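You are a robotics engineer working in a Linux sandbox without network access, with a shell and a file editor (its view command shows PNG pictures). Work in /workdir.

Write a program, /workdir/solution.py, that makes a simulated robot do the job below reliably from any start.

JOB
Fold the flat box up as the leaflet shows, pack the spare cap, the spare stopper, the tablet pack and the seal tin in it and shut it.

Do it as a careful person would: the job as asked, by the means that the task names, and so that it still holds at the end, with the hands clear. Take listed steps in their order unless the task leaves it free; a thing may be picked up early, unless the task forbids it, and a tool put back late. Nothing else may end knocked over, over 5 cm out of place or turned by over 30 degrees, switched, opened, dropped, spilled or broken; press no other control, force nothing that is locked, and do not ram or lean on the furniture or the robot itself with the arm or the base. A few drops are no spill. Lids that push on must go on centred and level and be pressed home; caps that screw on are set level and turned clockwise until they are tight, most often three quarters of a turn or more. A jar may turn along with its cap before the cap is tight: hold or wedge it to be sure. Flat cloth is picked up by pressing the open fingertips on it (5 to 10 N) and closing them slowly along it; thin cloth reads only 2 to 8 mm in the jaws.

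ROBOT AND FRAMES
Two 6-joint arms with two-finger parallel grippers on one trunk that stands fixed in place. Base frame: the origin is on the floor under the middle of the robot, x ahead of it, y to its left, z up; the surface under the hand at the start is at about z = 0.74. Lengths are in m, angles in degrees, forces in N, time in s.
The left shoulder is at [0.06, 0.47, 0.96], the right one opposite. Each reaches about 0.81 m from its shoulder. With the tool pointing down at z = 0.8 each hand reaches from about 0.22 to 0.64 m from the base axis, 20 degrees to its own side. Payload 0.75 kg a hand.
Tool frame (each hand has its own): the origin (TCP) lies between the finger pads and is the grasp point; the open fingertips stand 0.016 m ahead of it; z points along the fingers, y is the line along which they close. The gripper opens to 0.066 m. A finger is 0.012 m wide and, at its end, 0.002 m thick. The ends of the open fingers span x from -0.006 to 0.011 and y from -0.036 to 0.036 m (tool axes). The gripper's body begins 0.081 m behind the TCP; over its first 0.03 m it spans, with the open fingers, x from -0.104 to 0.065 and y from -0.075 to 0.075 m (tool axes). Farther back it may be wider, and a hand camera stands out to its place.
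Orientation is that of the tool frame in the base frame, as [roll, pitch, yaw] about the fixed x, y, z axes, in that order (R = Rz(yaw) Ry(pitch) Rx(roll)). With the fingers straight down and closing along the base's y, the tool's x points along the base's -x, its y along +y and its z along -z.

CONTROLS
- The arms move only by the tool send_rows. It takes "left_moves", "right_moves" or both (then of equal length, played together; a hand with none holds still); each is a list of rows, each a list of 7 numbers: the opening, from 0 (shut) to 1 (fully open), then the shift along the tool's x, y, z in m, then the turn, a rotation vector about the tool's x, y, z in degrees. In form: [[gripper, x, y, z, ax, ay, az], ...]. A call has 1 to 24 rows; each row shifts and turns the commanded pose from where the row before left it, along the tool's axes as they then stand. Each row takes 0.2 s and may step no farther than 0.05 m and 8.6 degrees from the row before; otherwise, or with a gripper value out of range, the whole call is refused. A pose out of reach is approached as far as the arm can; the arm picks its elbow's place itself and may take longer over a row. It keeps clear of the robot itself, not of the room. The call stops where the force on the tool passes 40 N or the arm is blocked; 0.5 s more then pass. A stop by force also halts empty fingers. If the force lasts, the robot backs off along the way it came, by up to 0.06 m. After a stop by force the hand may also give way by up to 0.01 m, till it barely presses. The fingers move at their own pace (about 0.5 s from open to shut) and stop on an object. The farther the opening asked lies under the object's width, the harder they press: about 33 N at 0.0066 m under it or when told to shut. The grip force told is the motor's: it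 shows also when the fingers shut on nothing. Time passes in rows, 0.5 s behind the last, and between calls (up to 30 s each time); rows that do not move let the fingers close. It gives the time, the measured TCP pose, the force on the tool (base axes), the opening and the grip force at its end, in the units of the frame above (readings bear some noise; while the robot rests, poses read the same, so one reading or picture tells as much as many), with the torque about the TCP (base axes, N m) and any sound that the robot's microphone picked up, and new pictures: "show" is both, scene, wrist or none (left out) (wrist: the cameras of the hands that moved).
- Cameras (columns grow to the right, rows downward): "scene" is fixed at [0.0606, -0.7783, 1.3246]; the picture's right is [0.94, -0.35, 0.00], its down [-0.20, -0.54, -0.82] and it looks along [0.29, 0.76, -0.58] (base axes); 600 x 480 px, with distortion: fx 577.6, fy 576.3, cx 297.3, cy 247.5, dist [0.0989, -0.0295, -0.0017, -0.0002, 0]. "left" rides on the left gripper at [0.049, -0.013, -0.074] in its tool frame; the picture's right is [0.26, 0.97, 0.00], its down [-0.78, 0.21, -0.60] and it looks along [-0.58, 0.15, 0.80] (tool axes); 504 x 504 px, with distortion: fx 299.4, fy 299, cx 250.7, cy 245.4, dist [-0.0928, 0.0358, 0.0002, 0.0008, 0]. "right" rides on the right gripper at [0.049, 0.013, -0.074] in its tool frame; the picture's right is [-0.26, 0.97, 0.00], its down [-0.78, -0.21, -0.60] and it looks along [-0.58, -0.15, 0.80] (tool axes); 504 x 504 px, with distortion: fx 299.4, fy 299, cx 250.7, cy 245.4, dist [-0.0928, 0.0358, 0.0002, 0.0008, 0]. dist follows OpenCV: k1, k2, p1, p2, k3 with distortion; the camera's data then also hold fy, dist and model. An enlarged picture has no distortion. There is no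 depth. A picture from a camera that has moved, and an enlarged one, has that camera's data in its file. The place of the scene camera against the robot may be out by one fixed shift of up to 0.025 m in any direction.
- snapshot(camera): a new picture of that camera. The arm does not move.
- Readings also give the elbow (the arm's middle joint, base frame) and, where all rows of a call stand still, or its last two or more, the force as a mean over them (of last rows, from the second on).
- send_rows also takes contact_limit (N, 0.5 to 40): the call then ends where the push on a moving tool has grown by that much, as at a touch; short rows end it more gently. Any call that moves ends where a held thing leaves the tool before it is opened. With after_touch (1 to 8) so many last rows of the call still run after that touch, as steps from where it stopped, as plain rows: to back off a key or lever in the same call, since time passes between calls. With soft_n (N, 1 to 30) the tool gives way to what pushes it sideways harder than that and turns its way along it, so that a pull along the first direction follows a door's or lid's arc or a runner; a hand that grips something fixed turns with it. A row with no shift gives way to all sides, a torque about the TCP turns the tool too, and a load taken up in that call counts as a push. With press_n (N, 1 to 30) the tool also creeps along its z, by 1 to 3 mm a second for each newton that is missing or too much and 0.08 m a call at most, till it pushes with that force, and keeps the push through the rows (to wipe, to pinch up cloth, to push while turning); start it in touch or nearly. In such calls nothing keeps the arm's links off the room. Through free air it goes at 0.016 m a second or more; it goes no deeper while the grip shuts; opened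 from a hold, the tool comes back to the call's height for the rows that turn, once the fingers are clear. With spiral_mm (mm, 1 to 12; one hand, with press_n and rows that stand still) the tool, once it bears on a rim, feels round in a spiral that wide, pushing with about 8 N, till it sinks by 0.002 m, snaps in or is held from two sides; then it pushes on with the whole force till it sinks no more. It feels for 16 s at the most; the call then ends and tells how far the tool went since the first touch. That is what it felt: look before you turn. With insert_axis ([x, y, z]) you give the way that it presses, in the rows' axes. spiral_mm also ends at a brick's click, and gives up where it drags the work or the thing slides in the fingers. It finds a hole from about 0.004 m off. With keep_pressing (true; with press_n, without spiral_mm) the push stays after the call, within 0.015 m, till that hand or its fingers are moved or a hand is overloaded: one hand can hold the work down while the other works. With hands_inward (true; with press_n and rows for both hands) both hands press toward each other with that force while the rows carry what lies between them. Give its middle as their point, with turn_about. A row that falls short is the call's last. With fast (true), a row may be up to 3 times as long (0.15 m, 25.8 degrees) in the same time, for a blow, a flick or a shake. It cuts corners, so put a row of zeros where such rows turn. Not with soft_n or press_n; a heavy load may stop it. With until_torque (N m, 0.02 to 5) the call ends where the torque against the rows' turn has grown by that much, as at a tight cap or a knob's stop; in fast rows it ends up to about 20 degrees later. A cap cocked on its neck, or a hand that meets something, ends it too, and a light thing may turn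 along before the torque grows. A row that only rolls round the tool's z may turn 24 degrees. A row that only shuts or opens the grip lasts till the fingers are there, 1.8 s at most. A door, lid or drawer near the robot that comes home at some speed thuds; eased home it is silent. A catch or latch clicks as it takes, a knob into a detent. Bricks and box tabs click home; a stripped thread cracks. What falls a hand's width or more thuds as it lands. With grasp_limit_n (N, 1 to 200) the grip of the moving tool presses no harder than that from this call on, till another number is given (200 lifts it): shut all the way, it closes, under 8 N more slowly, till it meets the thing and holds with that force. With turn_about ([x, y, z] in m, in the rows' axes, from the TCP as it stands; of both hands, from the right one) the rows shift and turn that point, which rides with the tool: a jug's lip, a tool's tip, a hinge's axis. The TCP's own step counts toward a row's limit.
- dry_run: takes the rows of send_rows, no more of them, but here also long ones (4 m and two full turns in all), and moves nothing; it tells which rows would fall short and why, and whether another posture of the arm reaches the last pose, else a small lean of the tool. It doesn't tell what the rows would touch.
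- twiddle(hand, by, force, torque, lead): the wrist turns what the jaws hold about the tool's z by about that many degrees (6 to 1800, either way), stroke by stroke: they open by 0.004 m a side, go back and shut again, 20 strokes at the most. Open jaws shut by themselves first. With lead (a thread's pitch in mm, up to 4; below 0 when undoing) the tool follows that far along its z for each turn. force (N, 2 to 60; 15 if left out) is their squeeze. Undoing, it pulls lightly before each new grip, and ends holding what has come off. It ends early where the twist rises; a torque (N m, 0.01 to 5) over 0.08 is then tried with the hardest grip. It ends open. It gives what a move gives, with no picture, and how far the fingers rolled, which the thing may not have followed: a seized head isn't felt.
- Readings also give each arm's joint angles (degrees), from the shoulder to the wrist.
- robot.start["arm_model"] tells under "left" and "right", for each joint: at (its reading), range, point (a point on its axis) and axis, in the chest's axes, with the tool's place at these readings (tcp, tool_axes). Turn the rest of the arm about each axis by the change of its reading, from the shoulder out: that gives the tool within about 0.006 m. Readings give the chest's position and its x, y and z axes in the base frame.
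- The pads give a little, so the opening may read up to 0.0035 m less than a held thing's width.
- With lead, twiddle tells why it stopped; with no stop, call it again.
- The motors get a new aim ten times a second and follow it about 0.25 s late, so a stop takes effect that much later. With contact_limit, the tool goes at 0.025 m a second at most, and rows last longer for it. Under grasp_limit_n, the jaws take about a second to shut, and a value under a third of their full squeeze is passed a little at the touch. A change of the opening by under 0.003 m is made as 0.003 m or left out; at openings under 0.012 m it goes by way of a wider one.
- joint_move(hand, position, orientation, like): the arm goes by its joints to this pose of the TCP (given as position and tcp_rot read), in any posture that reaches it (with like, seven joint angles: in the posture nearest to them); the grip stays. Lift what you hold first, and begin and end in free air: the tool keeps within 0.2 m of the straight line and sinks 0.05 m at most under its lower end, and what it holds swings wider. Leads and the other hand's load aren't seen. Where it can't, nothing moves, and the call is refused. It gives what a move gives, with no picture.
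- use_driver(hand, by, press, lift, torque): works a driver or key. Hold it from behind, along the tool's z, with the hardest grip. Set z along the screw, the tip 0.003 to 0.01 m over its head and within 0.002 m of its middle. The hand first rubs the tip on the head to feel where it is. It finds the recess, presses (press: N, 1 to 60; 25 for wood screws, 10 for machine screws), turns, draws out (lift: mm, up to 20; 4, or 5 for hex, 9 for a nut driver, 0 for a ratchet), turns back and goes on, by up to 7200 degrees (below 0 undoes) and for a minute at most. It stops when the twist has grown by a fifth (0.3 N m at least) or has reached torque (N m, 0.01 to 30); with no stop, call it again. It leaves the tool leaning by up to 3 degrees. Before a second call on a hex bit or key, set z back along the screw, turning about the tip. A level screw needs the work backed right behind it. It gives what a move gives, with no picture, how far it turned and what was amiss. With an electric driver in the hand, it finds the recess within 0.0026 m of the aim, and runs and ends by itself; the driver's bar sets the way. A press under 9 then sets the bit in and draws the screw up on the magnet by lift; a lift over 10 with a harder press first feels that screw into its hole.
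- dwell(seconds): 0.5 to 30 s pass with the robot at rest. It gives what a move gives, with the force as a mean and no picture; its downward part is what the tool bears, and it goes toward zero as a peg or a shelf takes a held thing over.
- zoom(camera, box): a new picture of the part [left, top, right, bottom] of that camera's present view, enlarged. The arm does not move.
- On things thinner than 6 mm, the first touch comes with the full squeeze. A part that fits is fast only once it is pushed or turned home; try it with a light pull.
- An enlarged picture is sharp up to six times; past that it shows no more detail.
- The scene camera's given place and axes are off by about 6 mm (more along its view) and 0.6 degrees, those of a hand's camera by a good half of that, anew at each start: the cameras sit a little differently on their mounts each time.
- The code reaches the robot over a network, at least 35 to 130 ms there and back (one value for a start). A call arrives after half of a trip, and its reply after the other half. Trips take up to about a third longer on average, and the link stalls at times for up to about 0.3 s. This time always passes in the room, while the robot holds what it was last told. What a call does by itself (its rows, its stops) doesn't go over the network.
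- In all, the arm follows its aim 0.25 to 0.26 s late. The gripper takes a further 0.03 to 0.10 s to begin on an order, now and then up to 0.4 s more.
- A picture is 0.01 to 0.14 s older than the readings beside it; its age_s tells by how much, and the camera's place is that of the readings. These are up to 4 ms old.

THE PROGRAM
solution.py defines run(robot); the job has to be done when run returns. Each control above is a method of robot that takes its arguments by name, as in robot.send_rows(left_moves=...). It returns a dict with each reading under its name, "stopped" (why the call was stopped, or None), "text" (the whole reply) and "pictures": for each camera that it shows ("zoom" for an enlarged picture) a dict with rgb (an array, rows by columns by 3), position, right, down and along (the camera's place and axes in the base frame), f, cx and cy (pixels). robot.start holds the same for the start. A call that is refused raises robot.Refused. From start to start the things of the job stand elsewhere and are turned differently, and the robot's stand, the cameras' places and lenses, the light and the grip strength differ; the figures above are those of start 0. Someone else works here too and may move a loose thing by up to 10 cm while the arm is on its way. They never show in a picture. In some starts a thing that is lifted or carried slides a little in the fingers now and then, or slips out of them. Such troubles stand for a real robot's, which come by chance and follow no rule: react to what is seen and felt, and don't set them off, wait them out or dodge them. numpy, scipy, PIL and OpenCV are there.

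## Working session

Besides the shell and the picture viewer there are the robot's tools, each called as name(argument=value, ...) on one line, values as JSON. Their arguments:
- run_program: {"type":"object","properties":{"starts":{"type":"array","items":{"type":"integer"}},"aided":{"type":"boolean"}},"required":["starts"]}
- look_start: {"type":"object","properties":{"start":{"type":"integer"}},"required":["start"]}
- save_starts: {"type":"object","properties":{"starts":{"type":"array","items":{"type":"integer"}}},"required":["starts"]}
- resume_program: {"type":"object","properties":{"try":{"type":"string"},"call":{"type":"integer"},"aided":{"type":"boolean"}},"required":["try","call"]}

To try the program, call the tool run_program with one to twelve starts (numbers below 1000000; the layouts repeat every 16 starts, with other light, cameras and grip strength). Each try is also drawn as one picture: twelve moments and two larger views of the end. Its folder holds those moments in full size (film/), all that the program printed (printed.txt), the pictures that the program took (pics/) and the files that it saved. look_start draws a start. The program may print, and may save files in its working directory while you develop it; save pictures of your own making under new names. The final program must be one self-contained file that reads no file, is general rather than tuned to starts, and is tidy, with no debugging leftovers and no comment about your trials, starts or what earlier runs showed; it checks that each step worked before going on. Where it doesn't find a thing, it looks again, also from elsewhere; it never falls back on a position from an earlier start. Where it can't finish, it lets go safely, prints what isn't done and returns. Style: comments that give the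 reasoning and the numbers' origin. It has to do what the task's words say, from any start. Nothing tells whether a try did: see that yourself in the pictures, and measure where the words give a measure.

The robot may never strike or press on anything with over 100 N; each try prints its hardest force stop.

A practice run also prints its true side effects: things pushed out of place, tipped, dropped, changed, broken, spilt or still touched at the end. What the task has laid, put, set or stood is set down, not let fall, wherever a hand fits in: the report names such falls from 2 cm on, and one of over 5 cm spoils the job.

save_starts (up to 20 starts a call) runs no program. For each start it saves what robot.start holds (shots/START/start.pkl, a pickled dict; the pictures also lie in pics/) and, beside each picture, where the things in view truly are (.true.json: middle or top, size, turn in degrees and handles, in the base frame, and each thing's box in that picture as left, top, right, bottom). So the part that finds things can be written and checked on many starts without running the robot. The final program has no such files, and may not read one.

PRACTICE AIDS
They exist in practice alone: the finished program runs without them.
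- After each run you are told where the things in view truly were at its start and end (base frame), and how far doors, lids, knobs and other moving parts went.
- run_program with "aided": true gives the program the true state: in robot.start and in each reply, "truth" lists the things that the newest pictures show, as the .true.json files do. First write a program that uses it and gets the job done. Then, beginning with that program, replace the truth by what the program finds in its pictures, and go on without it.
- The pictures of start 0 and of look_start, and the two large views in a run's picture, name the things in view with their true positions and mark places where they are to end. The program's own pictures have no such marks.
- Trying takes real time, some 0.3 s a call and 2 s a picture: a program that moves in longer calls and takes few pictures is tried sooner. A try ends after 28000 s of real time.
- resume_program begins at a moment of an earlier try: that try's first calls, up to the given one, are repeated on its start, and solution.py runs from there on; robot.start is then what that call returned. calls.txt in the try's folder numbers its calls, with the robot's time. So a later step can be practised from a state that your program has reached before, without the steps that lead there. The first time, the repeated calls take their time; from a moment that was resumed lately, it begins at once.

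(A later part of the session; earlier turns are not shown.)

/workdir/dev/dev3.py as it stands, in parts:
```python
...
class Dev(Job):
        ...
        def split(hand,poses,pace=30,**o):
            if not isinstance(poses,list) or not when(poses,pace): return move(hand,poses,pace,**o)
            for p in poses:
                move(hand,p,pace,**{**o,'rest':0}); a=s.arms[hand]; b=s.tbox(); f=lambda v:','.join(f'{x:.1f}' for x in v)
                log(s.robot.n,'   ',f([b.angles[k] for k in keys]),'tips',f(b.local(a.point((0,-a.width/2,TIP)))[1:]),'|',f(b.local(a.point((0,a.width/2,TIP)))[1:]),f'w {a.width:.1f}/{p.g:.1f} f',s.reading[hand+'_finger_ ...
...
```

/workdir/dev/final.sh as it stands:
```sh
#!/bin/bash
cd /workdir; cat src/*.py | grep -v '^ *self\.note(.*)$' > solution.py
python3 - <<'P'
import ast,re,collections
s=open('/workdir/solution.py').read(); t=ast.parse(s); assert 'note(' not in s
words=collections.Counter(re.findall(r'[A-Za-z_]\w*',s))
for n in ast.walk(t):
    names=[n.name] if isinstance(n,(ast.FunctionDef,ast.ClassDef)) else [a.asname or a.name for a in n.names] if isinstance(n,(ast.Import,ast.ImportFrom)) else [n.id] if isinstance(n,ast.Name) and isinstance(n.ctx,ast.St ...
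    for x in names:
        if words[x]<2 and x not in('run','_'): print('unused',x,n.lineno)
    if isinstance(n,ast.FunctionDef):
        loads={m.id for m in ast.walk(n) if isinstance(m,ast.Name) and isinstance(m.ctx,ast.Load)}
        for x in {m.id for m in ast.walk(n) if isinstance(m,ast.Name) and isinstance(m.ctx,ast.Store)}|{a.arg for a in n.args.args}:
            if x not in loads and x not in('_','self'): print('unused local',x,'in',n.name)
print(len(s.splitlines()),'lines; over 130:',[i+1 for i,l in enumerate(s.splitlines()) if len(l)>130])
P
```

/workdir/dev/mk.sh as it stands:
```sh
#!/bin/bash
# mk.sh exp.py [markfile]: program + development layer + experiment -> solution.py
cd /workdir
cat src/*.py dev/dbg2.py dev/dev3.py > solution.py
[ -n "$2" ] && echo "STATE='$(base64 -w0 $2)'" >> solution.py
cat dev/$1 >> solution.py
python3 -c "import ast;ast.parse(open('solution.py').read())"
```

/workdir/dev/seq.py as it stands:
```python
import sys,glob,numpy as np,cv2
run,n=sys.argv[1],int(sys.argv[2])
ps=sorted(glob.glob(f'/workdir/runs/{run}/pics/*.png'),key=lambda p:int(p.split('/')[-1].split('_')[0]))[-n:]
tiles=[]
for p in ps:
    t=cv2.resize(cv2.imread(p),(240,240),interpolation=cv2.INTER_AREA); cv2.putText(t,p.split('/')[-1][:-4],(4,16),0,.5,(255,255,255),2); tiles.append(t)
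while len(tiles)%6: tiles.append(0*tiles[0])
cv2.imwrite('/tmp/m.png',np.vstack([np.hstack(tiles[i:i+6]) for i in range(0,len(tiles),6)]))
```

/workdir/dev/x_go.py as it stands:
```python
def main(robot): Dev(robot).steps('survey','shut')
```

```bash
cd /workdir; dev/final.sh; diff final_081.py solution.py; python3 -c "import solution"
```

```text
1847 lines; over 130: []
1085c1085,1086
<         Someone may move the thing while the arm is on its way, so the hand looks once more from just over it.
---
>         Someone may move the thing while the arm is on its way, so the hand looks once more from just over it.  If the
>         thing is not made out from there, the hand goes down only when a new look from above finds it at the same place.
1087c1088,1089
<         for _ in range(5):
---
>         seen = None
>         for _ in range(6):
1093,1095c1095,1097
<             seen = item.place
<             item.update(self.photograph(hand, Pose(seen + 55 * UP, R, SPAN)), 150)
<             if norm(item.place - seen) > 8:
---
>             stayed, seen = seen is not None and norm(item.place - seen) < 8, item.place
>             close_up = item.update(self.photograph(hand, Pose(seen + 55 * UP, R, SPAN)), 150)
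>             if norm(item.place - seen) > 8 or not (close_up or stayed):
```

run_program(starts=[122,123,124,125,126,127,128,129], aided=false)

```text
start 122: the program ran to its end; ended at 1550 s after 653 calls; force stops 0; side effects: none; picture: runs/083_start122/film.png
truly, at the start (base frame, m): flat box middle [0.482, 0.003, 0.741], turned 179.0 degrees; spare cap middle [0.469, 0.332, 0.752], turned -46.0 degrees; flat box inside top [0.482, 0.002, 0.743], turned 179.0 degrees; spare stopper middle [0.555, 0.281, 0.753], turned -69.0 degrees; tablet pack middle [0.461, -0.352, 0.75], turned -155.0 degrees; seal tin middle [0.664, -0.297, 0.749], turned -140.0 degrees; flat box right front ear middle [0.371, 0.104, 0.741], turned to -0.0 degrees (shut 90.0, open 0.0); flat box right side middle [0.369, 0.006, 0.741], turned to 0.0 degrees (shut 90.0, open 0.0); flat box right back ear middle [0.367, -0.089, 0.741], turned to 0.0 degrees (shut 90.0, open 0.0); flat box right lid wing middle [0.375, -0.183, 0.741], turned to 0.0 degrees (shut 90.0, open 0.0); flat box front wall middle [0.484, 0.099, 0.741], turned to -0.0 degrees (shut 90.0, open 0.0); flat box wall top middle [0.485, 0.124, 0.741], turned to -0.0 degrees (shut 90.0, open 0.0); flat box inner wall middle [0.485, 0.148, 0.741], turned to 0.0 degrees (shut 90.0, open 0.0); flat box back wall middle [0.48, -0.092, 0.741], turned to -0.0 degrees (shut 90.0, open 0.0); flat box lid middle [0.478, -0.183, 0.741], turned to 0.0 degrees (shut 90.0, open 0.0); flat box lid flap middle [0.476, -0.269, 0.741], turned to 0.0 degrees (shut 90.0, open 0.0)
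truly, at the end (base frame, m): flat box inside top [0.407, 0.04, 0.743], turned -180.0 degrees; flat box wall top middle [0.407, 0.113, 0.785], turned to 88.5 degrees (shut 90.0, open 0.0); flat box front wall middle [0.407, 0.117, 0.763], turned to 89.3 degrees (shut 90.0, open 0.0); flat box inner wall middle [0.407, 0.109, 0.764], turned to 90.5 degrees (shut 90.0, open 0.0); flat box lid flap middle [0.407, 0.105, 0.761], turned to 84.1 degrees (shut 90.0, open 0.0); flat box lid middle [0.407, 0.035, 0.781], turned to 95.4 degrees (shut 90.0, open 0.0); flat box back wall middle [0.408, -0.033, 0.763], turned to 87.3 degrees (shut 90.0, open 0.0); flat box right side middle [0.316, 0.042, 0.763], turned to 89.6 degrees (shut 90.0, open 0.0); flat box left side middle [0.499, 0.043, 0.763], turned to 89.6 degrees (shut 90.0, open 0.0)
truly, parts that move: flat box right front ear turns from 90 (shut) to 0 (open) degrees: -0 at the start, -0.2 to 151.7 on the way, 89.5 at the end; flat box right side turns from 90 (shut) to 0 (open) degrees: 0 at the start, 0 to 134.2 on the way, 89.6 at the end; flat box right back ear turns from 90 (shut) to 0 (open) degrees: 0 at the start, -0.2 to 152.7 on the way, 89.4 at the end; flat box right lid wing turns from 90 (shut) to 0 (open) degrees: 0 at the start, 0 to 168.7 on the way, 97.2 at the end; flat box front wall turns from 90 (shut) to 0 (open) degrees: -0 at the start, -0.1 to 90.6 on the way, 89.3 at the end; flat box wall top turns from 90 (shut) to 0 (open) degrees: -0 at the start, -0 to 90.3 on the way, 88.5 at the end; flat box inner wall turns from 90 (shut) to 0 (open) degrees: 0 at the start, 0 to 110 on the way, 90.5 at the end; flat box back wall turns from 90 (shut) to 0 (open) degrees: -0 at the start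, -0.1 to 90.6 on the way, 87.3 at the end
The box is folded, packed and shut.

start 123: the program ran to its end; ended at 1426 s after 596 calls; force stops 0; side effects: none; picture: runs/083_start123/film.png
truly, at the start (base frame, m): flat box middle [0.335, -0.06, 0.741], turned 144.0 degrees; spare cap middle [0.437, 0.304, 0.752], turned -21.0 degrees; flat box inside top [0.334, -0.061, 0.743], turned 144.0 degrees; spare stopper middle [0.473, 0.177, 0.753], turned 8.0 degrees; tablet pack middle [0.52, -0.399, 0.75], turned 26.0 degrees; seal tin middle [0.303, -0.39, 0.749], turned -85.0 degrees; flat box right front ear middle [0.301, 0.086, 0.741], turned to -0.0 degrees (shut 90.0, open 0.0); flat box front wall middle [0.391, 0.017, 0.741], turned to -0.0 degrees (shut 90.0, open 0.0); flat box wall top middle [0.406, 0.037, 0.741], turned to -0.0 degrees (shut 90.0, open 0.0); flat box inner wall middle [0.42, 0.057, 0.741], turned to 0.0 degrees (shut 90.0, open 0.0); flat box left lid wing middle [0.307, -0.274, 0.741], turned to 0.0 degrees (shut 90.0, open 0.0); flat box left back ear middle [0.37, -0.203, 0.741], turned to 0.0 degrees (shut 90.0, open 0.0); flat box right side middle [0.243, 0.007, 0.741], turned to 0.0 degrees (shut 90.0, open 0.0); flat box lid middle [0.225, -0.21, 0.741], turned to -0.0 degrees (shut 90.0, open 0.0); flat box back wall middle [0.278, -0.137, 0.741], turned to -0.0 degrees (shut 90.0, open 0.0); flat box left front ear middle [0.484, -0.048, 0.741], turned to -0.0 degrees (shut 90.0, open 0.0)
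truly, at the end (base frame, m): flat box inside top [0.396, 0.05, 0.743], turned -179.0 degrees; flat box wall top middle [0.394, 0.123, 0.785], turned to 87.9 degrees (shut 90.0, open 0.0); flat box front wall middle [0.394, 0.126, 0.763], turned to 89.3 degrees (shut 90.0, open 0.0); flat box inner wall middle [0.394, 0.119, 0.764], turned to 91.1 degrees (shut 90.0, open 0.0); flat box lid flap middle [0.394, 0.115, 0.761], turned to 84.1 degrees (shut 90.0, open 0.0); flat box lid middle [0.396, 0.045, 0.781], turned to 95.4 degrees (shut 90.0, open 0.0); flat box back wall middle [0.398, -0.023, 0.763], turned to 87.3 degrees (shut 90.0, open 0.0); flat box right lid wing middle [0.311, 0.045, 0.765], turned to 98.3 degrees (shut 90.0, open 0.0); flat box right side middle [0.304, 0.05, 0.763], turned to 89.7 degrees (shut 90.0, open 0.0); flat box left side middle [0.488, 0.054, 0.763], turned to 89.7 degrees (shut 90.0, open 0.0); box leaflet middle [0.729, -0.024, 0.873], turned -76.0 degrees
truly, parts that move: flat box right front ear turns from 90 (shut) to 0 (open) degrees: -0 at the start, -0 to 152.6 on the way, 89.5 at the end; flat box front wall turns from 90 (shut) to 0 (open) degrees: -0 at the start, -0.1 to 90.6 on the way, 89.3 at the end; flat box wall top turns from 90 (shut) to 0 (open) degrees: -0 at the start, -0 to 90 on the way, 87.9 at the end; flat box inner wall turns from 90 (shut) to 0 (open) degrees: 0 at the start, 0 to 110.6 on the way, 91.1 at the end; flat box left lid wing turns from 90 (shut) to 0 (open) degrees: 0 at the start, 0 to 172 on the way, 99.9 at the end; flat box left back ear turns from 90 (shut) to 0 (open) degrees: 0 at the start, -0.7 to 150.1 on the way, 89.4 at the end; flat box right side turns from 90 (shut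) to 0 (open) degrees: 0 at the start, 0 to 133.3 on the way, 89.7 at the end; flat box lid turns from 90 (shut) to 0 (open) degrees: -0 at the start, -0.2 to 95.4 on the way, 95.4 at the end
The box is folded, packed and shut.

start 124: the program ran to its end; ended at 1414 s after 590 calls; force stops 0; side effects: none; picture: runs/083_start124/film.png
truly, at the start (base frame, m): flat box middle [0.457, -0.028, 0.741], turned -153.0 degrees; spare cap middle [0.533, 0.376, 0.752], turned -80.0 degrees; flat box inside top [0.458, -0.03, 0.743], turned -153.0 degrees; spare stopper middle [0.29, 0.368, 0.753], turned 58.0 degrees; tablet pack middle [0.464, -0.368, 0.75], turned -80.0 degrees; seal tin middle [0.334, -0.224, 0.749], turned -11.0 degrees; flat box right back ear middle [0.399, -0.164, 0.741], turned to 0.0 degrees (shut 90.0, open 0.0); flat box right lid wing middle [0.45, -0.244, 0.741], turned to 0.0 degrees (shut 90.0, open 0.0); flat box right side middle [0.356, -0.079, 0.741], turned to 0.0 degrees (shut 90.0, open 0.0); flat box back wall middle [0.5, -0.114, 0.741], turned to -0.0 degrees (shut 90.0, open 0.0); flat box lid middle [0.541, -0.195, 0.741], turned to 0.0 degrees (shut 90.0, open 0.0); flat box right front ear middle [0.312, 0.008, 0.741], turned to -0.0 degrees (shut 90.0, open 0.0); flat box inner wall middle [0.392, 0.101, 0.741], turned to 0.0 degrees (shut 90.0, open 0.0); flat box lid flap middle [0.579, -0.272, 0.741], turned to 0.0 degrees (shut 90.0, open 0.0); flat box wall top middle [0.403, 0.079, 0.741], turned to -0.0 degrees (shut 90.0, open 0.0); flat box front wall middle [0.414, 0.057, 0.741], turned to -0.0 degrees (shut 90.0, open 0.0)
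truly, at the end (base frame, m): flat box middle [0.391, 0.056, 0.741], turned -177.0 degrees; flat box inside top [0.391, 0.054, 0.743], turned -177.0 degrees; flat box wall top middle [0.388, 0.127, 0.785], turned to 85.6 degrees (shut 90.0, open 0.0); flat box front wall middle [0.388, 0.13, 0.763], turned to 89.3 degrees (shut 90.0, open 0.0); flat box inner wall middle [0.388, 0.123, 0.764], turned to 93.4 degrees (shut 90.0, open 0.0); flat box lid flap middle [0.388, 0.118, 0.761], turned to 84.1 degrees (shut 90.0, open 0.0); flat box lid middle [0.391, 0.049, 0.781], turned to 95.4 degrees (shut 90.0, open 0.0); flat box back wall middle [0.395, -0.019, 0.763], turned to 87.3 degrees (shut 90.0, open 0.0); flat box right side middle [0.3, 0.051, 0.763], turned to 89.6 degrees (shut 90.0, open 0.0); flat box left side middle [0.483, 0.06, 0.763], turned to 89.6 degrees (shut 90.0, open 0.0)
truly, parts that move: flat box right back ear turns from 90 (shut) to 0 (open) degrees: 0 at the start, 0 to 153.1 on the way, 89.5 at the end; flat box right lid wing turns from 90 (shut) to 0 (open) degrees: 0 at the start, 0 to 172 on the way, 99.7 at the end; flat box right side turns from 90 (shut) to 0 (open) degrees: 0 at the start, 0 to 134 on the way, 89.6 at the end; flat box back wall turns from 90 (shut) to 0 (open) degrees: -0 at the start, -0.1 to 90.6 on the way, 87.3 at the end; flat box lid turns from 90 (shut) to 0 (open) degrees: 0 at the start, -0.3 to 95.4 on the way, 95.4 at the end; flat box right front ear turns from 90 (shut) to 0 (open) degrees: -0 at the start, -0.3 to 154 on the way, 89.5 at the end; flat box inner wall turns from 90 (shut) to 0 (open) degrees: 0 at the start, 0 to 109.9 on the way, 93.4 at the end; flat box lid flap turns from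 90 (shut) to 0 (open) degrees: 0 at the start, 0 to 108.8 on the way, 84.1 at the end
The box is folded, packed and shut.

start 125: the program ran to its end; ended at 1512 s after 618 calls; force stops 0; side effects: none; picture: runs/083_start125/film.png
truly, at the start (base frame, m): flat box middle [0.341, 0.115, 0.741], turned -168.0 degrees; spare cap middle [0.33, 0.317, 0.752], turned -31.0 degrees; flat box inside top [0.342, 0.113, 0.743], turned -168.0 degrees; spare stopper middle [0.518, 0.333, 0.753], turned 110.0 degrees; tablet pack middle [0.292, -0.293, 0.75], turned 172.0 degrees; seal tin middle [0.445, -0.245, 0.749], turned -119.0 degrees; flat box left front ear middle [0.432, 0.233, 0.741], turned to -0.0 degrees (shut 90.0, open 0.0); flat box right lid wing middle [0.278, -0.091, 0.741], turned to 0.0 degrees (shut 90.0, open 0.0); flat box inner wall middle [0.312, 0.257, 0.741], turned to 0.0 degrees (shut 90.0, open 0.0); flat box lid middle [0.379, -0.068, 0.741], turned to 0.0 degrees (shut 90.0, open 0.0); flat box lid flap middle [0.396, -0.152, 0.741], turned to 0.0 degrees (shut 90.0, open 0.0); flat box wall top middle [0.317, 0.233, 0.741], turned to -0.0 degrees (shut 90.0, open 0.0); flat box front wall middle [0.322, 0.208, 0.741], turned to -0.0 degrees (shut 90.0, open 0.0); flat box back wall middle [0.361, 0.021, 0.741], turned to -0.0 degrees (shut 90.0, open 0.0); flat box right back ear middle [0.25, -0.001, 0.741], turned to 0.0 degrees (shut 90.0, open 0.0); flat box left lid wing middle [0.481, -0.05, 0.741], turned to 0.0 degrees (shut 90.0, open 0.0)
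truly, at the end (base frame, m): flat box inside top [0.405, 0.042, 0.743], turned -179.0 degrees; flat box wall top middle [0.404, 0.115, 0.785], turned to 87.6 degrees (shut 90.0, open 0.0); flat box front wall middle [0.404, 0.118, 0.763], turned to 89.3 degrees (shut 90.0, open 0.0); flat box inner wall middle [0.404, 0.111, 0.764], turned to 91.4 degrees (shut 90.0, open 0.0); flat box lid flap middle [0.404, 0.106, 0.761], turned to 84.1 degrees (shut 90.0, open 0.0); flat box lid middle [0.405, 0.037, 0.781], turned to 95.4 degrees (shut 90.0, open 0.0); flat box back wall middle [0.406, -0.032, 0.763], turned to 87.3 degrees (shut 90.0, open 0.0); flat box right lid wing middle [0.32, 0.038, 0.765], turned to 95.8 degrees (shut 90.0, open 0.0); flat box right side middle [0.314, 0.043, 0.763], turned to 89.7 degrees (shut 90.0, open 0.0); box leaflet middle [0.641, -0.074, 0.873], turned -82.0 degrees; flat box left side middle [0.497, 0.045, 0.763], turned to 89.7 degrees (shut 90.0, open 0.0)
truly, parts that move: flat box left front ear turns from 90 (shut) to 0 (open) degrees: -0 at the start, -0 to 146.6 on the way, 89.5 at the end; flat box right lid wing turns from 90 (shut) to 0 (open) degrees: 0 at the start, 0 to 165.4 on the way, 95.8 at the end; flat box inner wall turns from 90 (shut) to 0 (open) degrees: 0 at the start, 0 to 110.5 on the way, 91.4 at the end; flat box lid turns from 90 (shut) to 0 (open) degrees: 0 at the start, -0.1 to 95.4 on the way, 95.4 at the end; flat box lid flap turns from 90 (shut) to 0 (open) degrees: 0 at the start, 0 to 108.7 on the way, 84.1 at the end; flat box wall top turns from 90 (shut) to 0 (open) degrees: -0 at the start, -0 to 89.4 on the way, 87.6 at the end; flat box front wall turns from 90 (shut) to 0 (open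) degrees: -0 at the start, -0.1 to 90.7 on the way, 89.3 at the end; flat box back wall turns from 90 (shut) to 0 (open) degrees: -0 at the start, -0.2 to 90.6 on the way, 87.3 at the end
The box is folded, packed and shut.

start 126: the program ran to its end; ended at 1496 s after 621 calls; force stops 0; side effects: none; picture: runs/083_start126/film.png
truly, at the start (base frame, m): flat box middle [0.32, 0.095, 0.741], turned 179.0 degrees; spare cap middle [0.437, 0.375, 0.752], turned -95.0 degrees; flat box inside top [0.32, 0.093, 0.743], turned 179.0 degrees; spare stopper middle [0.349, 0.306, 0.753], turned 18.0 degrees; tablet pack middle [0.481, -0.312, 0.75], turned 36.0 degrees; seal tin middle [0.369, -0.272, 0.749], turned 58.0 degrees; flat box left front ear middle [0.435, 0.191, 0.741], turned to -0.0 degrees (shut 90.0, open 0.0); flat box inner wall middle [0.323, 0.24, 0.741], turned to 0.0 degrees (shut 90.0, open 0.0); flat box wall top middle [0.322, 0.216, 0.741], turned to -0.0 degrees (shut 90.0, open 0.0); flat box front wall middle [0.322, 0.191, 0.741], turned to -0.0 degrees (shut 90.0, open 0.0); flat box lid middle [0.317, -0.091, 0.741], turned to 0.0 degrees (shut 90.0, open 0.0); flat box left side middle [0.433, 0.093, 0.741], turned to 0.0 degrees (shut 90.0, open 0.0); flat box lid flap middle [0.316, -0.177, 0.741], turned to 0.0 degrees (shut 90.0, open 0.0); flat box left lid wing middle [0.42, -0.096, 0.741], turned to 0.0 degrees (shut 90.0, open 0.0); flat box back wall middle [0.319, -0.001, 0.741], turned to -0.0 degrees (shut 90.0, open 0.0); flat box right lid wing middle [0.214, -0.092, 0.741], turned to 0.0 degrees (shut 90.0, open 0.0)
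truly, at the end (base frame, m): flat box inside top [0.406, 0.05, 0.743], turned 180.0 degrees; flat box wall top middle [0.406, 0.122, 0.785], turned to 87.1 degrees (shut 90.0, open 0.0); flat box front wall middle [0.406, 0.126, 0.763], turned to 89.3 degrees (shut 90.0, open 0.0); flat box inner wall middle [0.406, 0.119, 0.764], turned to 92.0 degrees (shut 90.0, open 0.0); flat box lid flap middle [0.406, 0.114, 0.761], turned to 84.1 degrees (shut 90.0, open 0.0); flat box lid middle [0.406, 0.044, 0.781], turned to 95.4 degrees (shut 90.0, open 0.0); flat box back wall middle [0.406, -0.024, 0.763], turned to 87.3 degrees (shut 90.0, open 0.0); flat box right lid wing middle [0.321, 0.046, 0.765], turned to 96.5 degrees (shut 90.0, open 0.0); flat box right side middle [0.315, 0.051, 0.763], turned to 89.7 degrees (shut 90.0, open 0.0); flat box left side middle [0.498, 0.051, 0.763], turned to 89.7 degrees (shut 90.0, open 0.0); box leaflet middle [0.738, -0.056, 0.873], turned -83.0 degrees
truly, parts that move: flat box left front ear turns from 90 (shut) to 0 (open) degrees: -0 at the start, -0.3 to 148.7 on the way, 89.5 at the end; flat box inner wall turns from 90 (shut) to 0 (open) degrees: 0 at the start, 0 to 110.2 on the way, 92 at the end; flat box wall top turns from 90 (shut) to 0 (open) degrees: -0 at the start, -0 to 88.9 on the way, 87.1 at the end; flat box front wall turns from 90 (shut) to 0 (open) degrees: -0 at the start, -0.1 to 90.7 on the way, 89.3 at the end; flat box lid turns from 90 (shut) to 0 (open) degrees: 0 at the start, -0.2 to 95.4 on the way, 95.4 at the end; flat box left side turns from 90 (shut) to 0 (open) degrees: 0 at the start, 0 to 134.3 on the way, 89.7 at the end; flat box lid flap turns from 90 (shut) to 0 (open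) degrees: 0 at the start, 0 to 107.2 on the way, 84.1 at the end; flat box left lid wing turns from 90 (shut) to 0 (open) degrees: 0 at the start, 0 to 172 on the way, 99.8 at the end
The box is folded, packed and shut.

start 127: the program ran to its end; ended at 1494 s after 631 calls; force stops 0; side effects: none; picture: runs/083_start127/film.png
truly, at the start (base frame, m): flat box middle [0.387, 0.037, 0.741], turned 149.0 degrees; spare cap middle [0.317, 0.375, 0.752], turned 177.0 degrees; flat box inside top [0.386, 0.035, 0.743], turned 149.0 degrees; spare stopper middle [0.575, 0.308, 0.753], turned 76.0 degrees; tablet pack middle [0.389, -0.321, 0.75], turned 32.0 degrees; seal tin middle [0.525, -0.23, 0.749], turned 106.0 degrees; flat box right front ear middle [0.339, 0.178, 0.741], turned to -0.0 degrees (shut 90.0, open 0.0); flat box inner wall middle [0.461, 0.162, 0.741], turned to 0.0 degrees (shut 90.0, open 0.0); flat box wall top middle [0.448, 0.14, 0.741], turned to -0.0 degrees (shut 90.0, open 0.0); flat box front wall middle [0.435, 0.119, 0.741], turned to -0.0 degrees (shut 90.0, open 0.0); flat box right side middle [0.289, 0.094, 0.741], turned to 0.0 degrees (shut 90.0, open 0.0); flat box lid middle [0.292, -0.124, 0.741], turned to -0.0 degrees (shut 90.0, open 0.0); flat box back wall middle [0.338, -0.046, 0.741], turned to -0.0 degrees (shut 90.0, open 0.0); flat box right lid wing middle [0.202, -0.074, 0.741], turned to 0.0 degrees (shut 90.0, open 0.0); flat box right back ear middle [0.241, 0.012, 0.741], turned to 0.0 degrees (shut 90.0, open 0.0); flat box lid flap middle [0.248, -0.198, 0.741], turned to 0.0 degrees (shut 90.0, open 0.0)
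truly, at the end (base frame, m): flat box inside top [0.416, 0.044, 0.743], turned 179.0 degrees; flat box wall top middle [0.417, 0.117, 0.785], turned to 87.2 degrees (shut 90.0, open 0.0); flat box front wall middle [0.417, 0.12, 0.763], turned to 89.3 degrees (shut 90.0, open 0.0); flat box inner wall middle [0.417, 0.113, 0.764], turned to 91.9 degrees (shut 90.0, open 0.0); flat box lid flap middle [0.417, 0.108, 0.761], turned to 84.1 degrees (shut 90.0, open 0.0); flat box lid middle [0.416, 0.039, 0.781], turned to 95.4 degrees (shut 90.0, open 0.0); flat box back wall middle [0.415, -0.029, 0.763], turned to 87.3 degrees (shut 90.0, open 0.0); flat box right lid wing middle [0.331, 0.042, 0.765], turned to 98.3 degrees (shut 90.0, open 0.0); flat box right side middle [0.324, 0.047, 0.763], turned to 89.7 degrees (shut 90.0, open 0.0); flat box left side middle [0.508, 0.045, 0.763], turned to 89.7 degrees (shut 90.0, open 0.0)
truly, parts that move: flat box right front ear turns from 90 (shut) to 0 (open) degrees: -0 at the start, -1.4 to 153.6 on the way, 89.5 at the end; flat box inner wall turns from 90 (shut) to 0 (open) degrees: 0 at the start, 0 to 110.3 on the way, 91.9 at the end; flat box wall top turns from 90 (shut) to 0 (open) degrees: -0 at the start, -0 to 89.2 on the way, 87.2 at the end; flat box front wall turns from 90 (shut) to 0 (open) degrees: -0 at the start, -0.1 to 90.7 on the way, 89.3 at the end; flat box right side turns from 90 (shut) to 0 (open) degrees: 0 at the start, 0 to 134.9 on the way, 89.7 at the end; flat box lid turns from 90 (shut) to 0 (open) degrees: -0 at the start, -0.3 to 95.4 on the way, 95.4 at the end; flat box back wall turns from 90 (shut) to 0 (open) degrees: -0 at the start, -0.1 to 90.6 on the way, 87.3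 at the end; flat box right lid wing turns from 90 (shut) to 0 (open) degrees: 0 at the start, 0 to 170.1 on the way, 98.3 at the end
The box is folded, packed and shut.

start 128: the program ran to its end; ended at 879 s after 368 calls; force stops 0; side effects: none; picture: runs/083_start128/film.png
truly, at the start (base frame, m): flat box middle [0.297, 0.01, 0.741], turned 176.0 degrees; spare cap middle [0.323, 0.334, 0.752], turned 43.0 degrees; flat box inside top [0.297, 0.009, 0.743], turned 176.0 degrees; spare stopper middle [0.47, 0.203, 0.753], turned -141.0 degrees; tablet pack middle [0.313, -0.411, 0.75], turned -31.0 degrees; seal tin middle [0.435, -0.381, 0.749], turned 35.0 degrees; flat box front wall middle [0.304, 0.106, 0.741], turned to -0.0 degrees (shut 90.0, open 0.0); flat box wall top middle [0.305, 0.131, 0.741], turned to -0.0 degrees (shut 90.0, open 0.0); flat box left front ear middle [0.416, 0.1, 0.741], turned to -0.0 degrees (shut 90.0, open 0.0); flat box inner wall middle [0.307, 0.155, 0.741], turned to 0.0 degrees (shut 90.0, open 0.0); flat box left lid wing middle [0.388, -0.185, 0.741], turned to 0.0 degrees (shut 90.0, open 0.0); flat box left side middle [0.41, 0.003, 0.741], turned to 0.0 degrees (shut 90.0, open 0.0); flat box lid middle [0.285, -0.176, 0.741], turned to 0.0 degrees (shut 90.0, open 0.0); flat box lid flap middle [0.279, -0.262, 0.741], turned to 0.0 degrees (shut 90.0, open 0.0); flat box left back ear middle [0.404, -0.092, 0.741], turned to 0.0 degrees (shut 90.0, open 0.0); flat box right front ear middle [0.191, 0.115, 0.741], turned to -0.0 degrees (shut 90.0, open 0.0)
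truly, at the end (base frame, m): flat box middle [0.399, 0.011, 0.742], turned 169.0 degrees; spare cap middle [0.321, 0.434, 0.752], turned 73.0 degrees; flat box inside top [0.398, 0.009, 0.743], turned 169.0 degrees; spare stopper middle [0.471, 0.434, 0.753], turned -113.0 degrees; tablet pack middle [0.313, -0.411, 0.75], turned -31.0 degrees; seal tin middle [0.434, -0.436, 0.749], turned 20.0 degrees; flat box lid flap middle [0.345, -0.256, 0.742], turned to 0.0 degrees (shut 90.0, open 0.0); flat box lid middle [0.362, -0.172, 0.741], turned to 0.0 degrees (shut 90.0, open 0.0); flat box right lid wing middle [0.26, -0.154, 0.742], turned to 0.0 degrees (shut 90.0, open 0.0); flat box left lid wing middle [0.463, -0.195, 0.742], turned to 0.0 degrees (shut 90.0, open 0.0); flat box inner wall middle [0.427, 0.153, 0.742], turned to 0.1 degrees (shut 90.0, open 0.0); flat box right front ear middle [0.342, 0.096, 0.77], turned to 86.6 degrees (shut 90.0, open 0.0); flat box wall top middle [0.423, 0.129, 0.742], turned to 0.4 degrees (shut 90.0, open 0.0); flat box front wall middle [0.418, 0.105, 0.742], turned to -0.0 degrees (shut 90.0, open 0.0); flat box back wall middle [0.38, -0.083, 0.742], turned to -0.0 degrees (shut 90.0, open 0.0); box leaflet middle [0.604, -0.182, 0.873], turned -90.0 degrees
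truly, parts that move: flat box front wall turns from 90 (shut) to 0 (open) degrees: -0 at the start, -0.1 to 0.1 on the way, -0 at the end; flat box wall top turns from 90 (shut) to 0 (open) degrees: -0 at the start, -0 to 3.5 on the way, 0.4 at the end; flat box left front ear turns from 90 (shut) to 0 (open) degrees: -0 at the start, -1.2 to 145.9 on the way, 84 at the end; flat box inner wall turns from 90 (shut) to 0 (open) degrees: 0 at the start, -0.3 to 3.3 on the way, 0.1 at the end; flat box left lid wing turns from 90 (shut) to 0 (open) degrees: 0 at the start, 0 to 0.1 on the way, 0 at the end; flat box left side turns from 90 (shut) to 0 (open) degrees: 0 at the start, 0 to 134.8 on the way, 72.2 at the end; flat box lid turns from 90 (shut) to 0 (open) degrees: 0 at the start, 0 to 0 on the way, 0 at the end; flat box lid flap turns from 90 (shut) to 0 (open) degrees: 0 at the start, 0 to 0 on the way, 0 at the end
Not done: locking the front wall, folding the lid's wings, folding the lid's flap, raising the back wall, packing the four things, shutting the lid (it did not work in several tries).

start 129: the program ran to its end; ended at 1413 s after 580 calls; force stops 0; side effects: none; picture: runs/083_start129/film.png
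truly, at the start (base frame, m): flat box middle [0.41, 0.183, 0.741], turned 176.0 degrees; spare cap middle [0.572, 0.425, 0.752], turned 29.0 degrees; flat box inside top [0.409, 0.182, 0.743], turned 176.0 degrees; spare stopper middle [0.285, 0.437, 0.753], turned -102.0 degrees; tablet pack middle [0.329, -0.292, 0.75], turned 127.0 degrees; seal tin middle [0.43, -0.199, 0.749], turned -83.0 degrees; flat box lid flap middle [0.388, -0.088, 0.741], turned to 0.0 degrees (shut 90.0, open 0.0); flat box lid middle [0.395, -0.002, 0.741], turned to 0.0 degrees (shut 90.0, open 0.0); flat box right lid wing middle [0.292, 0.003, 0.741], turned to 0.0 degrees (shut 90.0, open 0.0); flat box inner wall middle [0.421, 0.328, 0.741], turned to 0.0 degrees (shut 90.0, open 0.0); flat box wall top middle [0.419, 0.304, 0.741], turned to -0.0 degrees (shut 90.0, open 0.0); flat box front wall middle [0.417, 0.279, 0.741], turned to -0.0 degrees (shut 90.0, open 0.0); flat box left front ear middle [0.53, 0.272, 0.741], turned to -0.0 degrees (shut 90.0, open 0.0); flat box back wall middle [0.402, 0.088, 0.741], turned to -0.0 degrees (shut 90.0, open 0.0); flat box left lid wing middle [0.498, -0.013, 0.741], turned to 0.0 degrees (shut 90.0, open 0.0); flat box right back ear middle [0.29, 0.097, 0.741], turned to 0.0 degrees (shut 90.0, open 0.0)
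truly, at the end (base frame, m): flat box inside top [0.398, 0.039, 0.743], turned -178.0 degrees; flat box wall top middle [0.396, 0.112, 0.785], turned to 87.7 degrees (shut 90.0, open 0.0); flat box front wall middle [0.396, 0.115, 0.763], turned to 89.3 degrees (shut 90.0, open 0.0); flat box inner wall middle [0.396, 0.108, 0.764], turned to 91.3 degrees (shut 90.0, open 0.0); flat box lid flap middle [0.397, 0.103, 0.761], turned to 84.1 degrees (shut 90.0, open 0.0); flat box lid middle [0.399, 0.034, 0.781], turned to 95.4 degrees (shut 90.0, open 0.0); flat box back wall middle [0.401, -0.034, 0.763], turned to 87.3 degrees (shut 90.0, open 0.0); flat box right lid wing middle [0.314, 0.033, 0.765], turned to 96.9 degrees (shut 90.0, open 0.0); flat box right side middle [0.307, 0.038, 0.763], turned to 89.7 degrees (shut 90.0, open 0.0); flat box left side middle [0.49, 0.043, 0.763], turned to 89.7 degrees (shut 90.0, open 0.0)
truly, parts that move: flat box lid flap turns from 90 (shut) to 0 (open) degrees: 0 at the start, 0 to 106.8 on the way, 84.1 at the end; flat box lid turns from 90 (shut) to 0 (open) degrees: 0 at the start, -0.3 to 95.4 on the way, 95.4 at the end; flat box right lid wing turns from 90 (shut) to 0 (open) degrees: 0 at the start, 0 to 167.4 on the way, 96.9 at the end; flat box inner wall turns from 90 (shut) to 0 (open) degrees: 0 at the start, 0 to 110.6 on the way, 91.3 at the end; flat box wall top turns from 90 (shut) to 0 (open) degrees: -0 at the start, -0 to 89.5 on the way, 87.7 at the end; flat box front wall turns from 90 (shut) to 0 (open) degrees: -0 at the start, -0.1 to 90.7 on the way, 89.3 at the end; flat box left front ear turns from 90 (shut) to 0 (open) degrees: -0 at the start, -0.6 to 147.4 on the way, 89.5 at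 the end; flat box back wall turns from 90 (shut) to 0 (open) degrees: -0 at the start, -0.1 to 90.6 on the way, 87.3 at the end
The box is folded, packed and shut.
```

```bash
cd /workdir; cp solution.py final_083.py; python3 dev/inside.py 083; cp /tmp/m.png /tmp/inside_083.png; python3 dev/seq.py 083_start128 24; python3 - <<'E'
calls=[l.split() for l in open('/workdir/runs/083_start128/calls.txt')]
t=[float(c[1]) for c in calls]
print(' '.join(f'{calls[i][0]}:{t[i]-t[i-1]:.1f}' for i in range(255,len(t))))
E
cat dev/go.sh dev/f.sh
```

```text
256:1.2 257:1.3 258:1.0 259:5.5 260:1.7 261:2.4 262:2.0 263:2.3 264:1.2 265:3.4 266:1.3 267:5.4 268:3.4 269:1.5 270:2.6 271:1.2 272:1.3 273:1.3 274:1.1 275:5.4 276:1.6 277:2.4 278:2.1 279:3.0 280:1.2 281:3.5 282:1.2 283:5.6 284:3.4 285:1.5 286:2.8 287:1.3 288:1.3 289:0.8 290:1.0 291:5.4 292:1.7 293:2.4 294:2.0 295:3.0 296:1.2 297:3.5 298:1.2 299:5.5 300:3.4 301:1.5 302:2.6 303:1.3 304:1.2 305:0.8 306:1.1 307:5.4 308:1.6 309:2.5 310:2.0 311:3.0 312:1.2 313:3.5 314:1.2 315:5.5 316:3.6 317:1.4 318:2.6 319:1.3 320:1.2 321:1.3 322:1.0 323:5.4 324:1.7 325:2.5 326:2.0 327:3.0 328:1.2 329:3.5 330:1.2 331:5.5 332:3.5 333:1.4 334:2.6 335:1.2 336:1.3 337:0.8 338:1.0 339:5.9 340:1.6 341:2.5 342:2.0 343:2.9 344:1.2 345:3.4 346:1.3 347:5.3 348:3.5 349:1.4 350:2.7 351:1.2 352:1.2 353:0.8 354:1.1 355:5.4 356:1.6 357:2.4 358:2.1 359:2.8 360:1.2 361:3.5 362:1.2 363:3.6 364:1.1 365:1.2 366:1.0 367:2.1 368:2.8
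#!/bin/bash
# go.sh first last [run mark]
cd /workdir; echo "def main(robot): Dev(robot).steps('$1','$2')" > dev/x_go.py; [ -n "$EXTRA" ] && echo "$EXTRA" >> dev/x_go.py
if [ -n "$3" ]; then dev/mk.sh x_go.py runs/$3/mark_$4.pkl; grep "MARK $4" runs/$3/log.txt; else dev/mk.sh x_go.py; fi
#!/bin/bash
# f.sh run_startN first last : log lines of these calls
sed 's/np.float64//g; s/the force on the tool passed its limit at//; s/(the readings are from.*the me/../' /workdir/runs/$1/log.txt | grep -v "STOP\|SOUND" | awk -v a=$2 -v b=$3 '($1+0>=a && $1+0<=b)' | cut -c1-${W:-175}
```

View /tmp/m.png

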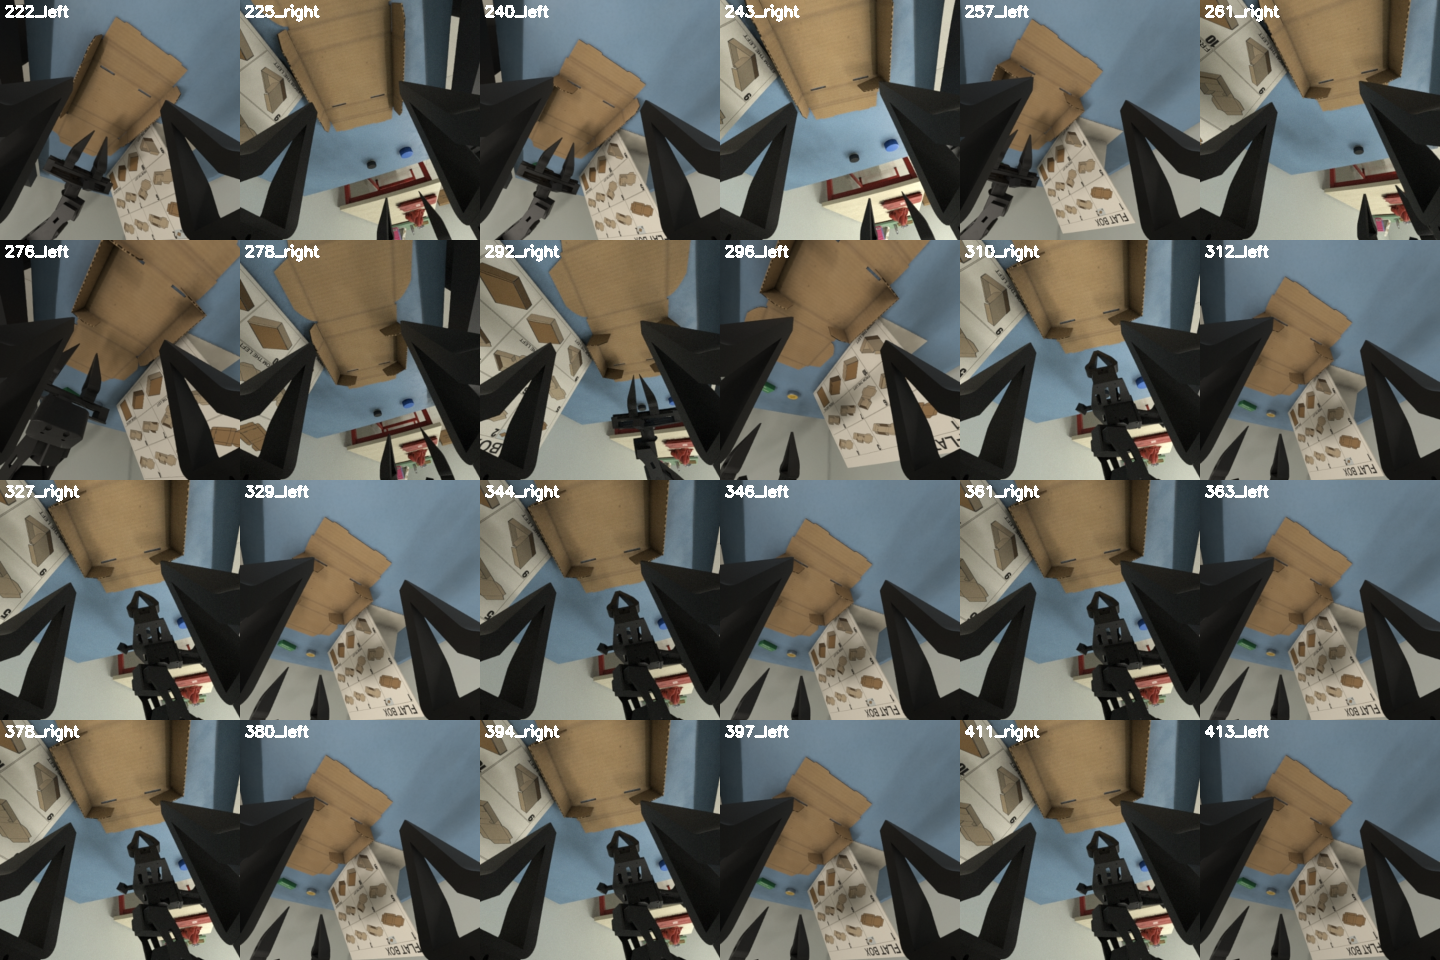

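```bash
cd /workdir; EXTRA="MAXSTOPS=12" dev/go.sh survey front
```

```text
(no output)
```

run_program(starts=[128], aided=true)

```text
start 128: the program ran to its end; ended at 770 s after 322 calls; force stops 0; side effects: none; picture: runs/084_start128/film.png
truly, at the start (base frame, m): flat box middle [0.297, 0.01, 0.741], turned 176.0 degrees; spare cap middle [0.323, 0.334, 0.752], turned 43.0 degrees; flat box inside top [0.297, 0.009, 0.743], turned 176.0 degrees; spare stopper middle [0.47, 0.203, 0.753], turned -141.0 degrees; tablet pack middle [0.313, -0.411, 0.75], turned -31.0 degrees; seal tin middle [0.435, -0.381, 0.749], turned 35.0 degrees; flat box front wall middle [0.304, 0.106, 0.741], turned to -0.0 degrees (shut 90.0, open 0.0); flat box wall top middle [0.305, 0.131, 0.741], turned to -0.0 degrees (shut 90.0, open 0.0); flat box left front ear middle [0.416, 0.1, 0.741], turned to -0.0 degrees (shut 90.0, open 0.0); flat box inner wall middle [0.307, 0.155, 0.741], turned to 0.0 degrees (shut 90.0, open 0.0); flat box left lid wing middle [0.388, -0.185, 0.741], turned to 0.0 degrees (shut 90.0, open 0.0); flat box left side middle [0.41, 0.003, 0.741], turned to 0.0 degrees (shut 90.0, open 0.0); flat box lid middle [0.285, -0.176, 0.741], turned to 0.0 degrees (shut 90.0, open 0.0); flat box lid flap middle [0.279, -0.262, 0.741], turned to 0.0 degrees (shut 90.0, open 0.0); flat box left back ear middle [0.404, -0.092, 0.741], turned to 0.0 degrees (shut 90.0, open 0.0); flat box right front ear middle [0.191, 0.115, 0.741], turned to -0.0 degrees (shut 90.0, open 0.0)
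truly, at the end (base frame, m): flat box middle [0.397, 0.016, 0.742], turned 170.0 degrees; spare cap middle [0.323, 0.434, 0.752], turned 73.0 degrees; flat box inside top [0.397, 0.014, 0.743], turned 170.0 degrees; spare stopper middle [0.47, 0.434, 0.753], turned -114.0 degrees; tablet pack middle [0.313, -0.411, 0.75], turned -31.0 degrees; seal tin middle [0.435, -0.437, 0.749], turned 20.0 degrees; flat box wall top middle [0.41, 0.086, 0.784], turned to 90.8 degrees (shut 90.0, open 0.0); flat box front wall middle [0.41, 0.089, 0.763], turned to 89.3 degrees (shut 90.0, open 0.0); flat box right front ear middle [0.346, 0.097, 0.763], turned to 89.5 degrees (shut 90.0, open 0.0); flat box inner wall middle [0.409, 0.082, 0.763], turned to 88.3 degrees (shut 90.0, open 0.0); flat box lid middle [0.364, -0.168, 0.742], turned to -0.0 degrees (shut 90.0, open 0.0); flat box left front ear middle [0.473, 0.074, 0.763], turned to 89.5 degrees (shut 90.0, open 0.0); flat box right side middle [0.307, 0.032, 0.763], turned to 89.3 degrees (shut 90.0, open 0.0); flat box left back ear middle [0.45, -0.067, 0.763], turned to 87.3 degrees (shut 90.0, open 0.0); flat box back wall middle [0.38, -0.078, 0.742], turned to -0.0 degrees (shut 90.0, open 0.0); flat box right back ear middle [0.318, -0.042, 0.763], turned to 89.3 degrees (shut 90.0, open 0.0)
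truly, parts that move: flat box front wall turns from 90 (shut) to 0 (open) degrees: -0 at the start, -0.1 to 90.7 on the way, 89.3 at the end; flat box wall top turns from 90 (shut) to 0 (open) degrees: -0 at the start, -0 to 90.8 on the way, 90.8 at the end; flat box left front ear turns from 90 (shut) to 0 (open) degrees: -0 at the start, -0.9 to 147.3 on the way, 89.5 at the end; flat box inner wall turns from 90 (shut) to 0 (open) degrees: 0 at the start, 0 to 110.5 on the way, 88.3 at the end; flat box left lid wing turns from 90 (shut) to 0 (open) degrees: 0 at the start, 0 to 0 on the way, 0 at the end; flat box left side turns from 90 (shut) to 0 (open) degrees: 0 at the start, 0 to 134.6 on the way, 89.3 at the end; flat box lid turns from 90 (shut) to 0 (open) degrees: 0 at the start, 0 to 0 on the way, -0 at the end; flat box lid flap turns from 90 (shut) to 0 (open) degrees: 0 at the start, 0 to 0.1 on the way, 0.1 at the end
```

```bash
cd /workdir; grep -n "MARK" runs/084_start128/log.txt | cut -c1-60; grep -n "squeezed\|peak\|arrange" runs/084_start128/log.txt | sed 's/np.float64//g' | cut -c1-200; cat dev/ex.sh; cat dev/mk.sh; diff <(cut -d' ' -f1-2 runs/083_start128/calls.txt) <(cut -d' ' -f1-2 runs/084_start128/calls.txt) | head -5; python3 - <<'E'
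for r in('083','084'):
    calls=[l.split() for l in open(f'/workdir/runs/{r}_start128/calls.txt')]
    t=[float(c[1]) for c in calls]
    print(' '.join(f'{calls[i][0]}:{t[i]-t[i-1]:.1f}' for i in range(235,292)))
E
```

```text
3:MARK survey 58
12:MARK clear_table 108
32:MARK sides 202
46:MARK ears 265
64:MARK front 322
14:115 ('squeezed', (-2.8), 0, array([ 2.7, -0.5]), 14.4) |  | d 1,1 -0 | l 80,32,2 e 1,2,-1 F 6,-5,28 w60
15:117 ('peak', 15.7) | sideF=31 | d 1,1 -0 | l 74,32,3 e -0,2,-0 F 12,-7,29 w57
20:140 ('arrange', -21, 24, array([397.,  33.]), -11) | sideF=78 | d 1,-0 0 | 
23:156 ('arrange', 2, 24, array([397.,  33.]), -11) |  | d 1,0 0 | 
26:176 ('squeezed', (-2.3), 0, array([ 2.5, -0.1]), 14.4) |  | d -2,1 0 | l -82,32,2 e -2,2,-0 F -5,4,25 w60
27:178 ('peak', 15.9) | sideN=30 | d -1,-0 0 | l -75,32,3 e 1,2,-0 F -17,8,31 w58
48:271 ('squeezed', (-2.6), 0, array([ 2.4, -0.6]), 13.5) | backEF=88 | d 0,1 0 | l -1,111,2 e -1,1,-1 F -3,2,24 w60
49:274 ('peak', 0.0) | inner=4 | d 0,0 0 | l -0,100,-0 e -0,-5,-3 F -6,11,25 w41
#!/bin/bash
# ex.sh run mark-or-call  < body of main(j): experiment from any note of a run
cd /workdir; m=runs/$1/mark_$2.pkl
[ -f $m ] || { m=/tmp/mark.pkl; python3 -c "import pickle;open('$m','wb').write(pickle.load(open('runs/$1/marks.pkl','rb'))[$2])"; }
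{ echo "MAXSTOPS=${MAXSTOPS:-0}"; echo "def main(robot):"; echo "    j=self=Dev(robot); j.restore(base64.b64decode(STATE))"; sed 's/^/    /'; } > dev/x_go.py
dev/mk.sh x_go.py $m; python3 -c "import pickle;print('resume $1 call',pickle.load(open('$m','rb'))[0])"
#!/bin/bash
# mk.sh exp.py [markfile]: program + development layer + experiment -> solution.py
cd /workdir
cat src/*.py dev/dbg2.py dev/dev3.py > solution.py
[ -n "$2" ] && echo "STATE='$(base64 -w0 $2)'" >> solution.py
cat dev/$1 >> solution.py
python3 -c "import ast;ast.parse(open('solution.py').read())"
1,368c1,322
< 1 2.2
< 2 3.7
< 3 4.9
< 4 8.0
236:7.9 237:1.3 238:1.2 239:2.2 240:2.0 241:1.4 242:2.3 243:3.8 244:4.7 245:2.4 246:2.6 247:1.7 248:1.2 249:5.6 250:3.0 251:1.2 252:6.4 253:1.4 254:2.7 255:1.3 256:1.2 257:1.3 258:1.0 259:5.5 260:1.7 261:2.4 262:2.0 263:2.3 264:1.2 265:3.4 266:1.3 267:5.4 268:3.4 269:1.5 270:2.6 271:1.2 272:1.3 273:1.3 274:1.1 275:5.4 276:1.6 277:2.4 278:2.1 279:3.0 280:1.2 281:3.5 282:1.2 283:5.6 284:3.4 285:1.5 286:2.8 287:1.3 288:1.3 289:0.8 290:1.0 291:5.4 292:1.7
236:5.3 237:1.3 238:2.2 239:2.4 240:1.5 241:1.6 242:3.8 243:4.7 244:2.4 245:2.6 246:1.7 247:1.4 248:5.4 249:1.3 250:8.0 251:0.8 252:1.2 253:2.3 254:1.8 255:1.5 256:2.0 257:3.9 258:4.6 259:2.4 260:2.8 261:1.7 262:1.2 263:5.9 264:3.1 265:1.2 266:6.3 267:1.4 268:2.6 269:1.2 270:1.3 271:1.3 272:1.1 273:5.4 274:1.6 275:2.3 276:2.0 277:2.2 278:1.3 279:3.4 280:1.2 281:7.8 282:1.4 283:1.9 284:2.0 285:1.9 286:3.4 287:1.3 288:1.8 289:5.5 290:3.0 291:2.6 292:2.8
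```

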